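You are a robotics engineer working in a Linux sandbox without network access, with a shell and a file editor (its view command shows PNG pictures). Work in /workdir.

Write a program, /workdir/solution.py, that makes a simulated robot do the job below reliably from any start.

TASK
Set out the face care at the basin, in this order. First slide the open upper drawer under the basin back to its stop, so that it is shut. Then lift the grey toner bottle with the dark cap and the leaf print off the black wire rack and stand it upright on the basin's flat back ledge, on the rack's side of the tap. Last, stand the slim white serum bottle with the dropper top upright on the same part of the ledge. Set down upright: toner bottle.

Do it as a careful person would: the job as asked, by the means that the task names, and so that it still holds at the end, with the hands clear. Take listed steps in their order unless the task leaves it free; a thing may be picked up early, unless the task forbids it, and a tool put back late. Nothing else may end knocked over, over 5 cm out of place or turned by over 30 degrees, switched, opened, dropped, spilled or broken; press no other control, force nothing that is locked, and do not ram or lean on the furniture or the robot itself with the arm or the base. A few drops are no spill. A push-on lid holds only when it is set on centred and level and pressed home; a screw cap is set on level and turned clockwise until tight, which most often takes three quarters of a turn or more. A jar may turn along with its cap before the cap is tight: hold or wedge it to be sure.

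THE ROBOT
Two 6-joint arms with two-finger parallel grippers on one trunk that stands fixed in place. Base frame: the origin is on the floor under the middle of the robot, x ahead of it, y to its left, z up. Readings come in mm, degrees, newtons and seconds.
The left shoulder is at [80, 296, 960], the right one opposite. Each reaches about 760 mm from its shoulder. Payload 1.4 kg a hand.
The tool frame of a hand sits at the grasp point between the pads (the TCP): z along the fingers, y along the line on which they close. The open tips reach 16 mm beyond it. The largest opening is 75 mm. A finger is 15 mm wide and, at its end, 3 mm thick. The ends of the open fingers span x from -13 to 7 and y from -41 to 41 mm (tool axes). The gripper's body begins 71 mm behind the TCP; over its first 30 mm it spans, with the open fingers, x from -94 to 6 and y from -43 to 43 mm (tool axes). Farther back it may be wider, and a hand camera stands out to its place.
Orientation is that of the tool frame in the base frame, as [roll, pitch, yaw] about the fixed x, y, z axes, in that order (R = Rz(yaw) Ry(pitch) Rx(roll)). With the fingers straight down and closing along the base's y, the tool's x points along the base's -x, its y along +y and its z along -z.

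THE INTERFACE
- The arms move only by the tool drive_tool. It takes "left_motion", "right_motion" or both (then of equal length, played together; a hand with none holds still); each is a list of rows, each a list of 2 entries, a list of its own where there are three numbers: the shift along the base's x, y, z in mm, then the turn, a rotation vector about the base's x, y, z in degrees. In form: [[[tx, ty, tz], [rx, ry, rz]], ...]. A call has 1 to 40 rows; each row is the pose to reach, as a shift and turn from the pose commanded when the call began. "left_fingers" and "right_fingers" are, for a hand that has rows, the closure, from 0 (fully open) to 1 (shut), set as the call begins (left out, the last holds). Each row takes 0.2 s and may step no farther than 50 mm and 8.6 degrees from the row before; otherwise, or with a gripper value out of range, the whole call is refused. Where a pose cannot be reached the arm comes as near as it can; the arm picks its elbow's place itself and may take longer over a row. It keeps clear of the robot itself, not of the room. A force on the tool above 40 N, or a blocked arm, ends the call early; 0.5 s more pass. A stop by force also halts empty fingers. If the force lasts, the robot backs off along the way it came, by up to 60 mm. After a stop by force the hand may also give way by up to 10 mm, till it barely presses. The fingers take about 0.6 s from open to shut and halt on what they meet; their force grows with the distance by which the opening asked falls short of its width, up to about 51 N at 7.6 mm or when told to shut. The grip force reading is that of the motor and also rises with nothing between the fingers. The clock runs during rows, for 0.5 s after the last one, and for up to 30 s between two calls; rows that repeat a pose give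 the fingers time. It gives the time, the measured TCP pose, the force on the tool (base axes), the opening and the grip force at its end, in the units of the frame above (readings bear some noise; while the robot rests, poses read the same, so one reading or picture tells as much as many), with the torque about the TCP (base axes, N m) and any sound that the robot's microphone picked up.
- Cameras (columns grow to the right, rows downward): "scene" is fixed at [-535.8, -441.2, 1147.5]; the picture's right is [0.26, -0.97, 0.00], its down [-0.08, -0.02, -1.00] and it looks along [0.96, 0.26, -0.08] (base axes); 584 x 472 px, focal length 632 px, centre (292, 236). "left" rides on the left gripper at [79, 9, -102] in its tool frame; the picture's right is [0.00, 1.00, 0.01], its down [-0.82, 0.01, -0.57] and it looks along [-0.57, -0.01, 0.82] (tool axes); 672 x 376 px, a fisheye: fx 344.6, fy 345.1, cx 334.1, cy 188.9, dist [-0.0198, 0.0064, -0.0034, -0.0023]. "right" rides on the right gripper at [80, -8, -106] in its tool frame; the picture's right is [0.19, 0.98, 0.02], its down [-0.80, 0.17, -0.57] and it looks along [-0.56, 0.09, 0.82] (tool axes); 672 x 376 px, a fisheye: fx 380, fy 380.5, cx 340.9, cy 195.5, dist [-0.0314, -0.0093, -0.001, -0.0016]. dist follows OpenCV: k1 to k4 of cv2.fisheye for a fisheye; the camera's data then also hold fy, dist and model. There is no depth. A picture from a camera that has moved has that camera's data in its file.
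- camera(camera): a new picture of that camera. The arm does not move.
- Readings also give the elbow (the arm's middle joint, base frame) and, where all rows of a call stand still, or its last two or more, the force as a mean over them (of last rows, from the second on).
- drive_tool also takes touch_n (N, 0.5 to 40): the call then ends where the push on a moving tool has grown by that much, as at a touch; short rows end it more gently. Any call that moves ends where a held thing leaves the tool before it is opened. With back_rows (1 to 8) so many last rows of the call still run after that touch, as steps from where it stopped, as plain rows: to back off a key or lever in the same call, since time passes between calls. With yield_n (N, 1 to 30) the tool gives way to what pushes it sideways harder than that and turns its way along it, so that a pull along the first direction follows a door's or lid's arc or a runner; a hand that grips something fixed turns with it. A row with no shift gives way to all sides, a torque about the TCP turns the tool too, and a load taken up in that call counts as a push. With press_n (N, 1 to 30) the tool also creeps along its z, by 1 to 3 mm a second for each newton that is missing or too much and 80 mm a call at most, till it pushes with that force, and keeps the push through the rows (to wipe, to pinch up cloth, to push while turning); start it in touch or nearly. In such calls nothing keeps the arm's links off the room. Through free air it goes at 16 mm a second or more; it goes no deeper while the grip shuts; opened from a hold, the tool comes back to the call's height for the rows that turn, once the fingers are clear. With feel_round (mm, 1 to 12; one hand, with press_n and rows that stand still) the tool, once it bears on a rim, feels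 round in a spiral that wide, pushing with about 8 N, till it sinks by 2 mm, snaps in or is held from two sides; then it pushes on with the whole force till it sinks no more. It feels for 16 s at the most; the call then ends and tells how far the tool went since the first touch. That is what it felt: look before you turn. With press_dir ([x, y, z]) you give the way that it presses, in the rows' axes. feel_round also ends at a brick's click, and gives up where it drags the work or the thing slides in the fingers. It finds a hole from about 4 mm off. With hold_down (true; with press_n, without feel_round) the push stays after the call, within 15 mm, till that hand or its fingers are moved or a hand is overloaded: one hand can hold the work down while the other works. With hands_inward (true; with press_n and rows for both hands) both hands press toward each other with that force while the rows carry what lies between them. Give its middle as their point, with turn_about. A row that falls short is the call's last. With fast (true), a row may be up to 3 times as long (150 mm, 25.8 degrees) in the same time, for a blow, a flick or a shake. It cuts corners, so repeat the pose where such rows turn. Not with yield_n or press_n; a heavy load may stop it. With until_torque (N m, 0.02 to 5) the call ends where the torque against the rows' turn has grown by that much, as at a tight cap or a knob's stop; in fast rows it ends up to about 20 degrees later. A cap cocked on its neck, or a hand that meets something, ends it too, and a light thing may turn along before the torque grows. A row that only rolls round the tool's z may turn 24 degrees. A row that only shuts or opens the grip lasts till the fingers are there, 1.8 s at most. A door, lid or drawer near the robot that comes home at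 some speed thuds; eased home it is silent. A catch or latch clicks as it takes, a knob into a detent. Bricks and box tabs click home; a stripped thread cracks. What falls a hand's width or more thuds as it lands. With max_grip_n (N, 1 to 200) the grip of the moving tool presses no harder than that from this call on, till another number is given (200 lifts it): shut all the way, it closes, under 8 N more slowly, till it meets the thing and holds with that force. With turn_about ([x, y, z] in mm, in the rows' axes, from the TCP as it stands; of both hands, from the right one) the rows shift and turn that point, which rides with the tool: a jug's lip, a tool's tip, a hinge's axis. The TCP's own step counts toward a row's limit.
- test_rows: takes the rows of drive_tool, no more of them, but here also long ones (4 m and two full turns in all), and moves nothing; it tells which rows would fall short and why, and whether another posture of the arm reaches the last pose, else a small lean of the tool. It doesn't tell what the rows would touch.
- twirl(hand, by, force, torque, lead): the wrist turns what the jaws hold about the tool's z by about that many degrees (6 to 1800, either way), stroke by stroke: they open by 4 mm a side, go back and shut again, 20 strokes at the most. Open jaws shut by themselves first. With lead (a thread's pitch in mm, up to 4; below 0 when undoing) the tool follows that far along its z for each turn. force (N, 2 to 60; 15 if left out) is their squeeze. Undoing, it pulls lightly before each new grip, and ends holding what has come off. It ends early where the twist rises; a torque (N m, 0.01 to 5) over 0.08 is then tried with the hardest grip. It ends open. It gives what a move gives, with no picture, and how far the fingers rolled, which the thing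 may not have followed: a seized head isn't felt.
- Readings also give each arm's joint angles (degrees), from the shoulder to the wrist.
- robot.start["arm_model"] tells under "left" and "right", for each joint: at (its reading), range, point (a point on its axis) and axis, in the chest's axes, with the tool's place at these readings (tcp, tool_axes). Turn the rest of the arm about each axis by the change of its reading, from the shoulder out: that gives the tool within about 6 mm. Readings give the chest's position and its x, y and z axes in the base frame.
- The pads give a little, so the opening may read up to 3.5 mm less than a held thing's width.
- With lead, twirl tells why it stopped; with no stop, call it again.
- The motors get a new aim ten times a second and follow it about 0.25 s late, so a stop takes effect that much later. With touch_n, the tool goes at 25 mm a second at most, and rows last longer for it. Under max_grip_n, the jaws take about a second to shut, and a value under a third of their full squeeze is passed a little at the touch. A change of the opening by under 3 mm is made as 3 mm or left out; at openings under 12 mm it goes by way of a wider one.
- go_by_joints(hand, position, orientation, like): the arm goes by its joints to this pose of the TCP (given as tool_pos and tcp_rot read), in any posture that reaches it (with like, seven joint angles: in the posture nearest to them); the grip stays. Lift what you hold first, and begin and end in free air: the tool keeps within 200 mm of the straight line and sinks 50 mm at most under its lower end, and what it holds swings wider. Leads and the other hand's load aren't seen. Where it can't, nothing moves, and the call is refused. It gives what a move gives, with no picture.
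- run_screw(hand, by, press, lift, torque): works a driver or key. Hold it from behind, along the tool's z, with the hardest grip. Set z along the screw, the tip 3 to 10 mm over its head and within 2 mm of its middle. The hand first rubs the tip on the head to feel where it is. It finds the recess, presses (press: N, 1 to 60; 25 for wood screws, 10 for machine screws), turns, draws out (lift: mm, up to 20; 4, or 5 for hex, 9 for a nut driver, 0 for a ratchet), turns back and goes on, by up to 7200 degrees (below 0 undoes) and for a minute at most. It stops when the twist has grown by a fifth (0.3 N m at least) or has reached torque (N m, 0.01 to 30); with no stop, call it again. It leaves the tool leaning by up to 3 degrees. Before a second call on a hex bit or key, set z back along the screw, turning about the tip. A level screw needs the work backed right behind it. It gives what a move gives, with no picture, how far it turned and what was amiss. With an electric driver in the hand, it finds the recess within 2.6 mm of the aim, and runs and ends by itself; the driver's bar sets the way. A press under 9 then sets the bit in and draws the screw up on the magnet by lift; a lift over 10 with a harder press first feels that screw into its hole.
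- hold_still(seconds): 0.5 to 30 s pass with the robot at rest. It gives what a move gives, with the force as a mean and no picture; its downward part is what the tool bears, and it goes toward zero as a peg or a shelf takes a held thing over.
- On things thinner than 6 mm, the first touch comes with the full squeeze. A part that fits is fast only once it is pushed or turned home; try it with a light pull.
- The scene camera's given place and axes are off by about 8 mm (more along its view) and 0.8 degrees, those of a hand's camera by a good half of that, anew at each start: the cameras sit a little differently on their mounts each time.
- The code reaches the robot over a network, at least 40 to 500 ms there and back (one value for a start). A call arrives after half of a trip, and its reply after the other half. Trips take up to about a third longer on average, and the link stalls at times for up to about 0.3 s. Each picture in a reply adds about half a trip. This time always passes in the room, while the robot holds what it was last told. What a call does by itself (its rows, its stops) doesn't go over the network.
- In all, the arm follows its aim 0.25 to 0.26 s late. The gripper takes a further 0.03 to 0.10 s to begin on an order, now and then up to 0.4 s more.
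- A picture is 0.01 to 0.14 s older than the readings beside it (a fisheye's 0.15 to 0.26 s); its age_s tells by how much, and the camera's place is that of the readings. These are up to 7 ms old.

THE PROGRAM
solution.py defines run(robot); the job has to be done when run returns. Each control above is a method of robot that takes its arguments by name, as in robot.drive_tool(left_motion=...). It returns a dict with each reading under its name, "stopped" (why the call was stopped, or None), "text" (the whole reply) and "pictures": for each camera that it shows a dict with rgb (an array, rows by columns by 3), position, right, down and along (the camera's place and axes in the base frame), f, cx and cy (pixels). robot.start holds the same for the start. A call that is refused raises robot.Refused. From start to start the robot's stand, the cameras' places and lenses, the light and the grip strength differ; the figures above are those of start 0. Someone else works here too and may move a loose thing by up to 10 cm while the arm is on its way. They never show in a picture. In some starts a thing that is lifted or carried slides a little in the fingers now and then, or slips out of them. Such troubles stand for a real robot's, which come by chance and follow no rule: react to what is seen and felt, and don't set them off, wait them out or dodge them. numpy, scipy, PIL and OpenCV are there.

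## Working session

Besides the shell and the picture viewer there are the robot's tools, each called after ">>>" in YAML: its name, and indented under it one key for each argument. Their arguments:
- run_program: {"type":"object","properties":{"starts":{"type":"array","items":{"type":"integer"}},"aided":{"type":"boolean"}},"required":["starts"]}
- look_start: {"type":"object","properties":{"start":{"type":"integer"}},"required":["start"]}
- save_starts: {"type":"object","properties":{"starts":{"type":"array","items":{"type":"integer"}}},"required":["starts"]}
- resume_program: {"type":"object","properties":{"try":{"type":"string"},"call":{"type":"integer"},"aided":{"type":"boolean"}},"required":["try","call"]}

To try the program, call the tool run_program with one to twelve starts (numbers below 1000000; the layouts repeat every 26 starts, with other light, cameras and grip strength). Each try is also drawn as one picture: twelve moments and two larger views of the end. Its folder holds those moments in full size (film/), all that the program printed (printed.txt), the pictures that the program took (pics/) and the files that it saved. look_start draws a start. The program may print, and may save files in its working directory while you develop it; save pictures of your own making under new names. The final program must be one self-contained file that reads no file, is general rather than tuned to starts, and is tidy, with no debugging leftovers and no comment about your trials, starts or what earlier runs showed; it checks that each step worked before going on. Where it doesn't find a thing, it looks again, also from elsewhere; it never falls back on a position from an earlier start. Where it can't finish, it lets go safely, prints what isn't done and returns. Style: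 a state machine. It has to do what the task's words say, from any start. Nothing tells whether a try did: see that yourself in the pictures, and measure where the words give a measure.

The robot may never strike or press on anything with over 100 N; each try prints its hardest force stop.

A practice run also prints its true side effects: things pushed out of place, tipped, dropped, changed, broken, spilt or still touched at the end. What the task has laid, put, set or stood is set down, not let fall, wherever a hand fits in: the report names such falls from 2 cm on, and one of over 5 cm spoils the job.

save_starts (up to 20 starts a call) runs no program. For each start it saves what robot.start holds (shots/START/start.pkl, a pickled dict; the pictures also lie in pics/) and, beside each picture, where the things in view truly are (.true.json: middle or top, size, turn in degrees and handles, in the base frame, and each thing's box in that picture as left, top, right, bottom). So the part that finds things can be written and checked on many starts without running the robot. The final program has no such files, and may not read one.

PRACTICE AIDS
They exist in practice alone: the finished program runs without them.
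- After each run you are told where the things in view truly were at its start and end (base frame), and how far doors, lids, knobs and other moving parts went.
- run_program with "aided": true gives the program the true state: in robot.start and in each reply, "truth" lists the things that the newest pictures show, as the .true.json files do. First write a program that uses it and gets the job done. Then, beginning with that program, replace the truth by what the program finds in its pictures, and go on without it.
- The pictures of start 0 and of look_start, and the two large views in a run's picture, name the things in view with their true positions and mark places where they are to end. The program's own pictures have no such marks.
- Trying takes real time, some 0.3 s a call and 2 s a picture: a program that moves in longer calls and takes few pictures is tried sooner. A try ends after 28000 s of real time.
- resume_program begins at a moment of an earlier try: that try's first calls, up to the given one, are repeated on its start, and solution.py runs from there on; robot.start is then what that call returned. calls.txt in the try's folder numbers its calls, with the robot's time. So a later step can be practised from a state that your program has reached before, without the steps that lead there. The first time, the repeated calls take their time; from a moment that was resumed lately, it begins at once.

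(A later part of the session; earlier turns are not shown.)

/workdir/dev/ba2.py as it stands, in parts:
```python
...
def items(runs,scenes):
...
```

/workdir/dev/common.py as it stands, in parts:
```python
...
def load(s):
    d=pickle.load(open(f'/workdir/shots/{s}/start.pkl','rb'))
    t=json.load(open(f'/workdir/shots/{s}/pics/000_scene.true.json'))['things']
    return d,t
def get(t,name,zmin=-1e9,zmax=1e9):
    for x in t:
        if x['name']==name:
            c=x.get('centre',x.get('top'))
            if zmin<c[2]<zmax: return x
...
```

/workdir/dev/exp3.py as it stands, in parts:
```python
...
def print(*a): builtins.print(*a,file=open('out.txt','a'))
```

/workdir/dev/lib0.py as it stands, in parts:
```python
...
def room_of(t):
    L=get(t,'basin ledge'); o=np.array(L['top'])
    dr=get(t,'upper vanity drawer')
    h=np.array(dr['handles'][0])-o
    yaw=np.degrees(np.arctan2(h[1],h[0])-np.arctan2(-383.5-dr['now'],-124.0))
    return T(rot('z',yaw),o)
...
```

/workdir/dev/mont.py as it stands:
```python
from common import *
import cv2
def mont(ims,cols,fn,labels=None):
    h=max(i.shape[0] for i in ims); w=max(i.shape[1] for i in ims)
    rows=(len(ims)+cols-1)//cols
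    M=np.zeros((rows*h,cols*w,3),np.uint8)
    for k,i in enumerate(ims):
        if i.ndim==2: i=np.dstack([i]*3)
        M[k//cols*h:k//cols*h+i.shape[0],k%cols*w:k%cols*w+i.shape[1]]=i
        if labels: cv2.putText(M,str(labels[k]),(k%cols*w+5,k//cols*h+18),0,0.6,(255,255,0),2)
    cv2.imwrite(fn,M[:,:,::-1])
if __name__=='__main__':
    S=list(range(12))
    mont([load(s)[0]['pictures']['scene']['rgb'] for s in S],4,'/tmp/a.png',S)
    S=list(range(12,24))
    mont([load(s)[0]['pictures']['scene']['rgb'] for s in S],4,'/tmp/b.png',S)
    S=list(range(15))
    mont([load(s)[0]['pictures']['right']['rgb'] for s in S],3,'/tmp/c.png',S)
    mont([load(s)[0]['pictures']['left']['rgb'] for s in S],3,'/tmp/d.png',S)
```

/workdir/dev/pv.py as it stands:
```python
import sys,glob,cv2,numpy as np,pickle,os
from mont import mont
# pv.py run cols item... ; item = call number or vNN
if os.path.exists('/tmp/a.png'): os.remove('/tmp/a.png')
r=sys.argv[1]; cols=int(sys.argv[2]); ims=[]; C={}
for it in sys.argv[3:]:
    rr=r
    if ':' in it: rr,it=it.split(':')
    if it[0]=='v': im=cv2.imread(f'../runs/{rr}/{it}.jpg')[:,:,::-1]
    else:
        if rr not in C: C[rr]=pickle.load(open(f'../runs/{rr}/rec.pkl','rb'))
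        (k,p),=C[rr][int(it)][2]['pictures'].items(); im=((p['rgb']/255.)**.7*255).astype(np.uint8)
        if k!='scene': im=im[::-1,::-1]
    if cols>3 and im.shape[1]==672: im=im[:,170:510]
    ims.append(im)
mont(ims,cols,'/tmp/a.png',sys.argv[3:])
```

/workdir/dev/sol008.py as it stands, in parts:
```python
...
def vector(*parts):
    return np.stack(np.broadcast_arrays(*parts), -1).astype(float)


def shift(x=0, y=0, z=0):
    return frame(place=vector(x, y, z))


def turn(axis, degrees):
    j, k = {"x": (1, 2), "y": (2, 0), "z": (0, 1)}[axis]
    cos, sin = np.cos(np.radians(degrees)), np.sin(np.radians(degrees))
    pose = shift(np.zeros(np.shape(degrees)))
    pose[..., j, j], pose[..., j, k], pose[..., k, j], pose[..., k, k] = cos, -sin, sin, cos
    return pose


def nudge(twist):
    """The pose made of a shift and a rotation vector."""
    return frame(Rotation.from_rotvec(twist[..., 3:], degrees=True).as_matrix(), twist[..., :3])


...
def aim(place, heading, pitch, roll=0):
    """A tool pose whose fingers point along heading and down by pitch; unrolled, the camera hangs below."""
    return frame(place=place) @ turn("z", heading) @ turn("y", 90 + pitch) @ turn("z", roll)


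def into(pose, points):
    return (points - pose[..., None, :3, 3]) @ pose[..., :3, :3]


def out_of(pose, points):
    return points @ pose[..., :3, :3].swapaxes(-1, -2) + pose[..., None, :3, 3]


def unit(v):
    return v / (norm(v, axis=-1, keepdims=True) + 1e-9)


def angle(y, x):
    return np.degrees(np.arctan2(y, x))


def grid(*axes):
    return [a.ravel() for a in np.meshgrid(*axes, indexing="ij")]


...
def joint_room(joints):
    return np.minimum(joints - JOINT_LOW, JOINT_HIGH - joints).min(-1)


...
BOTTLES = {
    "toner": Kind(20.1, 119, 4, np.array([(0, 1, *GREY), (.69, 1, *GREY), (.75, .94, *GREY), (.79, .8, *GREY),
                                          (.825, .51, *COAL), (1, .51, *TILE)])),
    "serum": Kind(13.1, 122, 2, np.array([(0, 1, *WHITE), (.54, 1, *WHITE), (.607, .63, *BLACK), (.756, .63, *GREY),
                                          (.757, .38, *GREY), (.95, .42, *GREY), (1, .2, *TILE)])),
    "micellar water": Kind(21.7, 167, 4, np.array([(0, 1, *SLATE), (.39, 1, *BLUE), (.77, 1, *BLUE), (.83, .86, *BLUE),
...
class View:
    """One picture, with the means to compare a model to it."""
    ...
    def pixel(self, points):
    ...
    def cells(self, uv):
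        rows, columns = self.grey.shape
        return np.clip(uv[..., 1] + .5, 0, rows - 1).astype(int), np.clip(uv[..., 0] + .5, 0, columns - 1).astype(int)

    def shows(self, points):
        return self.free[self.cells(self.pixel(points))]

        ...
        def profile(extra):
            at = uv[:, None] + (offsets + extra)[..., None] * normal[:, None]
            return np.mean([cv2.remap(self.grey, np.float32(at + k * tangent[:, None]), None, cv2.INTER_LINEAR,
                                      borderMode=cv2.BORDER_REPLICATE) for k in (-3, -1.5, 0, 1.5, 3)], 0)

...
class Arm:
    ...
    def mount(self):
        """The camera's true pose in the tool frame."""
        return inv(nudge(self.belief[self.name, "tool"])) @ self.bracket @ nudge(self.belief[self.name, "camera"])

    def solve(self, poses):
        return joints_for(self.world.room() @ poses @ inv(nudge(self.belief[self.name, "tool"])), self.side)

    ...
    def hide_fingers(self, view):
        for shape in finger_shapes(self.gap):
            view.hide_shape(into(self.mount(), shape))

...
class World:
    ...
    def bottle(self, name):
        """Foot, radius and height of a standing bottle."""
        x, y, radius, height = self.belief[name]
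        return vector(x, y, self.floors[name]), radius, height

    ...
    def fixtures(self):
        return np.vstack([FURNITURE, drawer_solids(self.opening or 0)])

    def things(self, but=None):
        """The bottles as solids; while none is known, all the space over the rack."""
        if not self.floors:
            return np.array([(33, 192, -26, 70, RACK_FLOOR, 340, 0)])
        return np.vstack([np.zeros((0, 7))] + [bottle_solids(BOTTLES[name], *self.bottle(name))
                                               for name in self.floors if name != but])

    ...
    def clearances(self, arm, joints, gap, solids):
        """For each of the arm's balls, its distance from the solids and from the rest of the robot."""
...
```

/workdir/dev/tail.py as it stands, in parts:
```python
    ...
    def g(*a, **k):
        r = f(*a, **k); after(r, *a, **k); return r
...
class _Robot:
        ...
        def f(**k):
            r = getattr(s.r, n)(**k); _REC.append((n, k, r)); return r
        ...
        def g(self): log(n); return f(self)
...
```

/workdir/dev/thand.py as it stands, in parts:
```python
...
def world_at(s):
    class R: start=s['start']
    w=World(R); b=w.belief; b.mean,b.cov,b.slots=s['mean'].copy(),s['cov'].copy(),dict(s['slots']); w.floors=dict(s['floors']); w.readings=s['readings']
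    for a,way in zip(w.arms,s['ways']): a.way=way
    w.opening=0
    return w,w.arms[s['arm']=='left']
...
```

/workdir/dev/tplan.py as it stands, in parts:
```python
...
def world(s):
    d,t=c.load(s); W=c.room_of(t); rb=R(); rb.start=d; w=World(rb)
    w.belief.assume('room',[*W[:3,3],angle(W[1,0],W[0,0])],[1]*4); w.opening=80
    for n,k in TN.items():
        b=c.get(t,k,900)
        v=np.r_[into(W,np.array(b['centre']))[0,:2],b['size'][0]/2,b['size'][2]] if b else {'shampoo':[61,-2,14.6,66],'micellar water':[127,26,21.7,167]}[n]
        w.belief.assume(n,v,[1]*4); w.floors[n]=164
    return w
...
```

View /tmp/a.png

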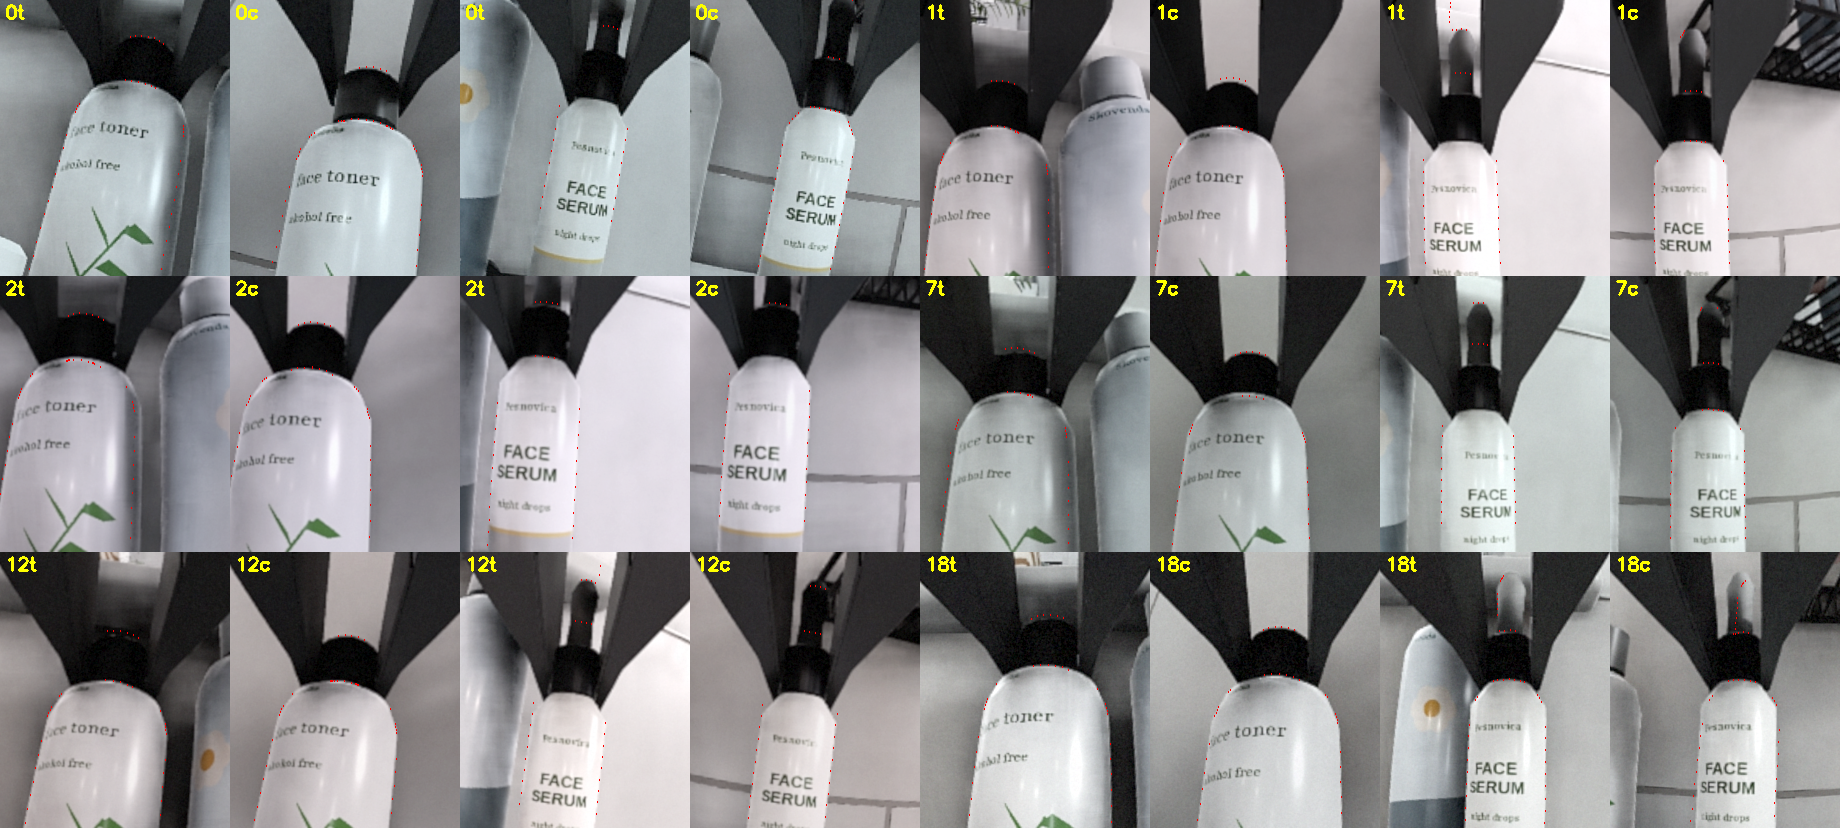

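```bash
cd /workdir/dev && cat > thand2.py <<'E'
from thand import *
def detail(v): return np.tanh((cv2.GaussianBlur(v.grey,(0,0),BL)-cv2.GaussianBlur(v.grey,(0,0),2.5*BL))/.06)
for st in sys.argv[1:]:
    S=[s for s in pickle.load(open(f'/tmp/snap{st}.pkl','rb')) if s['state'] in('take','carry')]
    for s,s2 in list(zip(S[::2],S[1::2]))+[(S[0],S[3]),(S[2],S[1])]:
        w,arm=world_at(s); name=s['todo'][0]; kind=BOTTLES[name]; b=w.belief; t=time.time()
        v=View(s['picture']); arm.hide_fingers(v); g=s['grip']; v2=View(s2['picture']); arm.hide_fingers(v2)
        tool=inv(g); level=tool[2,3]; seat=g@shift(z=level)@turn('z',angle(tool[1,2],tool[0,2]))
        grip=lambda t: inv(arm.mount())@seat@nudge(t)@shift(z=-level)
        _,_,r,h=b[name]; rnd=np.random.default_rng(0); sig=np.array([2,.5,10,1,3,2])
        z,way=rnd.uniform((.25,-.8),(.95,.8),(1200,2)).T; rr=r*np.interp(z,*kind.profile.T[:2]); P=np.float32(vector(-rr*np.cos(way),rr*np.sin(way),z*h))
        P=P[v.shows(out_of(grip(np.zeros(6)),P))>0]
        best=np.zeros((1,6))
        for spread,BL in((1,4),(.4,2.5),(.2,1.5),(.1,1.5)):
            ref=detail(v)[v.cells(v.pixel(out_of(grip(np.zeros(6)),P)))]
            T=np.vstack([best,rnd.choice(best,600)+spread*sig*rnd.normal(size=(600,6))])
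            c=v2.cells(v2.pixel(out_of(np.float32(grip(T)),P))); seen=v2.free[c]
            m=(unit(detail(v2)[c]*seen)*unit(ref*seen)).sum(1); m2=m-.01*((T/sig)**2).sum(1); best=T[np.argsort(-m2)[:15]]
        print(st,name,len(P),'ncc %.2f'%m[m2.argmax()],best[0],best.mean(0),'%.1fs'%(time.time()-t),'' if s2['todo'][0]==name else 'FALSE')
E
python thand2.py 0 1 2 7 12 18
```

```text
0 toner 982 ncc 0.50 [ -1.   -0.2 -15.6  -0.9   0.6  -0.3] [ -0.3  -0.4 -15.2  -1.    0.2  -0.1] 0.1s 
0 serum 1040 ncc 0.78 [ 0.5  0.  -3.9 -0.5  2.8  0.2] [ 1.1 -0.  -3.8 -0.4  2.4  0.2] 0.1s 
0 toner 982 ncc 0.38 [  0.9   0.4 -11.   -0.    2.4  -1.7] [  0.4   0.3 -11.4   0.4   2.9  -1.1] 0.1s FALSE
0 serum 1040 ncc 0.14 [ 2.   0.1 -5.9  0.1  0.9 -1. ] [ 1.9  0.1 -5.8  0.1  0.2 -0.3] 0.1s FALSE
1 toner 779 ncc 0.85 [0. 0. 0. 0. 0. 0.] [ 0.2 -0.   0.2  0.1 -0.2  0.2] 0.1s 
1 serum 1037 ncc 0.92 [0. 0. 0. 0. 0. 0.] [ 0.1  0.1 -0.1 -0.2  0.4 -0. ] 0.1s 
1 toner 779 ncc 0.30 [-0.8 -0.  -8.2 -0.2  4.3 -2.8] [-0.  -0.3 -5.9 -0.5  1.1 -1.2] 0.1s FALSE
1 serum 1037 ncc 0.35 [-0.2 -0.2  5.1  0.3 -2.6  2.4] [-0.4 -0.2  5.1 -0.1 -2.5  1.3] 0.1s FALSE
2 toner 996 ncc 0.83 [-0.   0.5 -4.7  0.3  0.7 -0.5] [ 0.1  0.5 -4.6  0.4  0.8 -0.5] 0.1s 
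2 serum 1049 ncc 0.87 [ 0.2  0.2 -0.2 -0.4  0.8 -0.7] [ 0.2  0.2  0.1 -0.4 -0.6 -0.7] 0.1s 
2 toner 996 ncc 0.53 [-2.3 -0.1 -1.   1.  -1.4 -2.9] [-2.3 -0.1 -1.   1.1 -1.1 -3.1] 0.1s FALSE
2 serum 1049 ncc 0.26 [ 3.8 -0.2 -3.7  0.   1.9  0. ] [ 3.2  0.2 -4.1  0.7  2.9 -0.7] 0.1s FALSE
7 toner 834 ncc 0.82 [0. 0. 0. 0. 0. 0.] [ 0.2  0.   0.2  0.2 -0.2  0.1] 0.1s 
7 serum 1003 ncc 0.83 [0. 0. 0. 0. 0. 0.] [ 0.1 -0.1 -0.  -0.   0.1 -0.2] 0.1s 
7 toner 834 ncc 0.53 [ 0.1 -0.4 -8.2  0.6  2.7  1.9] [ 0.  -0.5 -8.3  0.2  2.7  1. ] 0.1s FALSE
7 serum 1003 ncc 0.22 [  0.6  -0.1 -13.2  -1.    2.8  -1. ] [  0.3  -0.2 -13.4  -1.    2.8  -0.4] 0.1s FALSE
12 toner 809 ncc 0.87 [0. 0. 0. 0. 0. 0.] [ 0.2  0.   0.   0.1 -0.2  0.2] 0.1s 
12 serum 1015 ncc 0.84 [0. 0. 0. 0. 0. 0.] [ 0.2 -0.   0.   0.  -0.1  0.2] 0.1s 
12 toner 809 ncc 0.51 [ 1.  -0.9 -4.3  0.6  0.9  1.2] [ 0.4 -0.7 -5.1  0.6  2.1  1.3] 0.1s FALSE
12 serum 1015 ncc 0.27 [-0.3  0.5  3.5 -1.1  0.6 -1.3] [ 0.1  0.6  3.7 -1.1  0.8 -1.7] 0.1s FALSE
18 toner 815 ncc 0.73 [-0.4 -0.2 -4.9 -0.1  0.6  2.5] [-0.6 -0.2 -5.1 -0.1  1.1  2.5] 0.1s 
18 serum 1066 ncc 0.79 [ 0.3  0.3  0.5 -0.2 -1.8  0.4] [ 0.   0.2  0.1 -0.2 -0.7  0.2] 0.1s 
18 toner 815 ncc 0.55 [ 2.4  0.4 -5.4  0.5  3.6 -3. ] [ 2.1  0.5 -5.6  0.6  3.9 -2.8] 0.1s FALSE
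18 serum 1066 ncc 0.31 [ 0.7 -0.2  2.6 -0.5 -1.   0.4] [ 0.1 -0.1  2.2 -0.4 -0.3  0.7] 0.1s FALSE
```

```bash
cd /workdir/dev && cat tplan.py | head -30
```

```text
import common as c, time, sys
from sol import *
np.set_printoptions(precision=0,suppress=True,linewidth=200)
TN={'toner':'face toner bottle','serum':'face serum bottle','micellar water':'micellar water bottle','shampoo':'travel shampoo bottle'}
class R:
    def camera(s,camera): return s.start
def world(s):
    d,t=c.load(s); W=c.room_of(t); rb=R(); rb.start=d; w=World(rb)
    w.belief.assume('room',[*W[:3,3],angle(W[1,0],W[0,0])],[1]*4); w.opening=80
    for n,k in TN.items():
        b=c.get(t,k,900)
        v=np.r_[into(W,np.array(b['centre']))[0,:2],b['size'][0]/2,b['size'][2]] if b else {'shampoo':[61,-2,14.6,66],'micellar water':[127,26,21.7,167]}[n]
        w.belief.assume(n,v,[1]*4); w.floors[n]=164
    return w
def hpr(M):
    h=angle(M[1,2],M[0,2]); p=angle(-M[2,2],np.hypot(*M[:2,2])); r=inv(aim(M[:3,3],h,p))@M; return np.r_[M[:3,3],h,p,angle(r[1,0],r[0,0])].round().astype(int).tolist()
if __name__=='__main__':
  for s in (map(int,sys.argv[2:]) if sys.argv[2:] else range(26)):
    w=world(s); t0=time.time()
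    if sys.argv[1]=='push':
        out=[]
        for a in w.arms:
            p=plan_push(w,a)
            if p.shut is not None: out.append((a.name[0],round(float(p.cost),1),hpr(p.shut),[int(w.clearances(a,a.solve(shift(y=-o)@p.shut)[None],0,np.vstack([FURNITURE,drawer_solids(min(o,80))]))[:,:-FINGERS].min()) for o in(0,105)]))
        print(s,*out,round(time.time()-t0))
    else:
        w.opening=0; a=w.arms[0]
        for n,wish in (('toner',(-45,10,0)),('serum',(15,0,0))):
            g=plan_grasp(w,a,n,wish); cost,spot,h=plan_spot(w,a,n,g.pitch,wish); grip=inv(g.pose)@shift(*w.bottle(n)[0]); st=shift(z=LIFT)@g.pose
            P=plan_carry(w,a,n,st,grip,spot,h); Q=np.concatenate([between(x,y,4) for x,y in zip([st,*P],P)]); so=np.vstack([w.fixtures(),w.things(n)])
```

```bash
cd /workdir/dev && cat > tbody.py <<'E'
from tplan import *
def best(w,a,n,foot,levels,gap):
    h,p,d,l=grid(np.arange(30,180,4),np.arange(-4,46,4),(3,8),levels)
    P=aim(foot+Z*l[:,None],h,p)@shift(2,0,-d); S=np.array([P,P@shift(z=-15),P@shift(z=-35),shift(z=38)@P]); J=a.solve(S); ok=joint_room(J).min(0)>4
    if not ok.any(): return 'none'
    h,p,d,l,J=h[ok],p[ok],d[ok],l[ok],J[:,ok]
    cf=w.clearances(a,J.reshape(-1,6),gap,w.fixtures()).min(1).reshape(4,-1).min(0); ct=w.clearances(a,J.reshape(-1,6),gap,w.things(n)).min(1).reshape(4,-1).min(0)
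    i=np.minimum(cf-3,ct).argmax(); return '%3.0f(h%d p%d l%d)'%(np.minimum(cf-3,ct)[i],h[i],p[i],l[i])
for s in map(int,sys.argv[1:]):
    w=world(s); w.opening=0; a=w.arms[0]; f,r,H=w.bottle('toner'); fs,rs,Hs=w.bottle('serum')
    print(s,f[:2],w.belief['micellar water'][:2],w.belief['shampoo'][:2],'cap',best(w,a,'toner',f,[.825*H+10],r*1.02+8),'body',*[best(w,a,'toner',f+d,[45,55,65],2*r+7) for d in((0,0,0),(-12,0,0),(-22,0,0))],'serum',best(w,a,'serum',fs,[42,48],2*rs+7),flush=True)
E
export OMP_NUM_THREADS=1; (python tbody.py $(seq 0 2 25) & python tbody.py $(seq 1 2 25); wait) | sort -n
```

```text
0 [85. 41.] [131.  28.] [61. -3.] cap   6(h78 p-4 l108) body  -2(h50 p8 l45)   9(h74 p4 l55)  14(h86 p8 l65) serum   9(h66 p12 l48)
1 [85. 42.] [128.  28.] [58. -1.] cap   3(h74 p-4 l109) body  -3(h46 p8 l45)   7(h70 p0 l55)  13(h86 p8 l65) serum   4(h94 p0 l48)
2 [85. 42.] [127.  26.] [56. -3.] cap   4(h66 p-4 l107) body  -5(h62 p0 l45)   6(h70 p4 l45)  12(h82 p0 l65) serum   4(h90 p0 l48)
3 [85. 41.] [127.  26.] [61. -2.] cap   2(h82 p-4 l107) body  -6(h74 p-4 l45)   5(h78 p-4 l55)  11(h86 p0 l65) serum   4(h90 p0 l48)
4 [85. 40.] [127.  26.] [61. -2.] cap   1(h82 p-4 l108) body  -6(h74 p-4 l45)   5(h78 p-4 l55)  11(h86 p0 l65) serum   7(h86 p0 l48)
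5 [85. 42.] [127.  26.] [57. -3.] cap   4(h66 p-4 l106) body  -4(h46 p8 l45)   7(h70 p20 l45)  12(h82 p4 l65) serum   7(h94 p0 l48)
6 [84. 41.] [127.  26.] [59. -3.] cap   4(h78 p-4 l110) body  -4(h62 p0 l45)   7(h70 p0 l65)  14(h86 p12 l65) serum   8(h66 p16 l48)
7 [84. 41.] [127.  26.] [58. -5.] cap   4(h66 p-4 l105) body  -4(h66 p16 l45)   7(h70 p20 l45)  13(h86 p12 l65) serum   9(h70 p8 l48)
8 [86. 41.] [127.  26.] [61. -2.] cap  -1(h86 p-4 l109) body  -8(h74 p-4 l45)   3(h82 p0 l45)  11(h86 p-4 l65) serum   2(h94 p0 l42)
9 [85. 41.] [127.  26.] [61. -2.] cap -14(h110 p-4 l110) body -15(h98 p-4 l45)  -9(h102 p-4 l55)  -4(h106 p-4 l55) serum   8(h94 p0 l48)
10 [84. 41.] [124.  17.] [63. -5.] cap   3(h70 p-4 l109) body  -4(h66 p4 l45)   6(h70 p4 l65)   9(h86 p8 l65) serum   6(h82 p8 l48)
11 [85. 42.] [127.  26.] [59. -2.] cap   4(h66 p0 l104) body  -5(h62 p8 l45)   6(h70 p16 l45)  12(h86 p12 l65) serum   7(h74 p4 l48)
12 [86. 41.] [127.  26.] [60.  0.] cap   3(h62 p0 l104) body  -6(h62 p12 l45)   5(h66 p0 l55)  13(h82 p4 l65) serum   2(h94 p0 l42)
13 [86. 41.] [127.  26.] [60. -0.] cap   2(h66 p-4 l107) body  -6(h62 p0 l45)   5(h66 p0 l55)  13(h82 p4 l65) serum   5(h90 p0 l48)
14 [83. 41.] [127.  26.] [61. -2.] cap   2(h86 p-4 l106) body  -5(h74 p-4 l45)   6(h78 p-4 l55)  12(h90 p0 l65) serum   9(h86 p4 l48)
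15 [85. 42.] [127.  23.] [59. -3.] cap   4(h66 p-4 l107) body  -3(h58 p16 l45)   7(h70 p4 l55)  12(h82 p4 l65) serum   1(h86 p8 l42)
16 [85. 41.] [127.  26.] [61. -2.] cap   3(h74 p-4 l105) body  -6(h74 p4 l45)   5(h78 p4 l45)  13(h86 p8 l65) serum   3(h78 p4 l42)
17 [86. 41.] [127.  26.] [61. -2.] cap  -5(h94 p-4 l105) body  -9(h82 p-4 l55)  -0(h90 p-4 l65)   7(h90 p-4 l65) serum   6(h94 p0 l48)
18 [85. 41.] [127.  26.] [60. -2.] cap   3(h74 p-4 l111) body  -5(h62 p-4 l45)   6(h66 p-4 l65)  13(h82 p4 l65) serum   0(h94 p0 l42)
19 [87. 42.] [127.  26.] [61. -2.] cap -16(h110 p-4 l107) body -15(h94 p-4 l45) -11(h98 p-4 l45)  -4(h102 p-4 l45) serum  -1(h98 p0 l42)
20 [85. 42.] [127.  25.] [62. -2.] cap   3(h78 p-4 l111) body  -2(h62 p12 l45)   8(h74 p12 l55)  13(h86 p16 l65) serum   3(h82 p12 l42)
21 [87. 43.] [131.  35.] [66. -0.] cap   4(h82 p-4 l109) body  -4(h74 p4 l45)   8(h74 p0 l65)  14(h90 p12 l65) serum   5(h90 p0 l48)
22 [85. 41.] [127.  26.] [61. -3.] cap   4(h74 p-4 l109) body  -4(h66 p16 l45)   8(h70 p20 l55)  13(h86 p16 l65) serum   8(h94 p0 l48)
23 [84. 41.] [127.  26.] [56. -5.] cap   4(h62 p-4 l104) body  -4(h50 p0 l45)   7(h70 p20 l45)  13(h86 p16 l65) serum   9(h66 p20 l48)
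24 [83. 43.] [130.  29.] [64. -5.] cap   8(h74 p-4 l104) body   0(h66 p4 l45)  10(h82 p16 l55)  14(h90 p20 l65) serum   4(h94 p0 l48)
25 [86. 41.] [127.  26.] [62. -2.] cap   3(h70 p-4 l109) body  -5(h62 p16 l45)   7(h66 p4 l65)  12(h86 p12 l65) serum   2(h94 p0 l42)
```

```bash
cd /workdir/dev && python - <<'E'
from tplan import *
import pickle
np.set_printoptions(precision=0)
R=pickle.load(open('../runs/008_start0/rec.pkl','rb')); d,t=c.load(0); W=c.room_of(t); seen={}
for n,k,x in R:
    for o in x.get('truth',[]): seen.setdefault((o['name'],round(o.get('centre',[0,0,0])[2]/200)),o)
for (n,_),o in seen.items():
    if 'centre' in o:
        p=into(W,np.array(o['centre']))[0]
        if abs(p[0])<520 and p[2]>-330: print(n,p,np.array(o['size']),end='; ')
E
python pv.py 008_start0 2 v05 v07 008_start1:v16 51
```

```text
Traceback (most recent call last):
  File "<stdin>", line 10, in <module>
KeyError: 'size'
```

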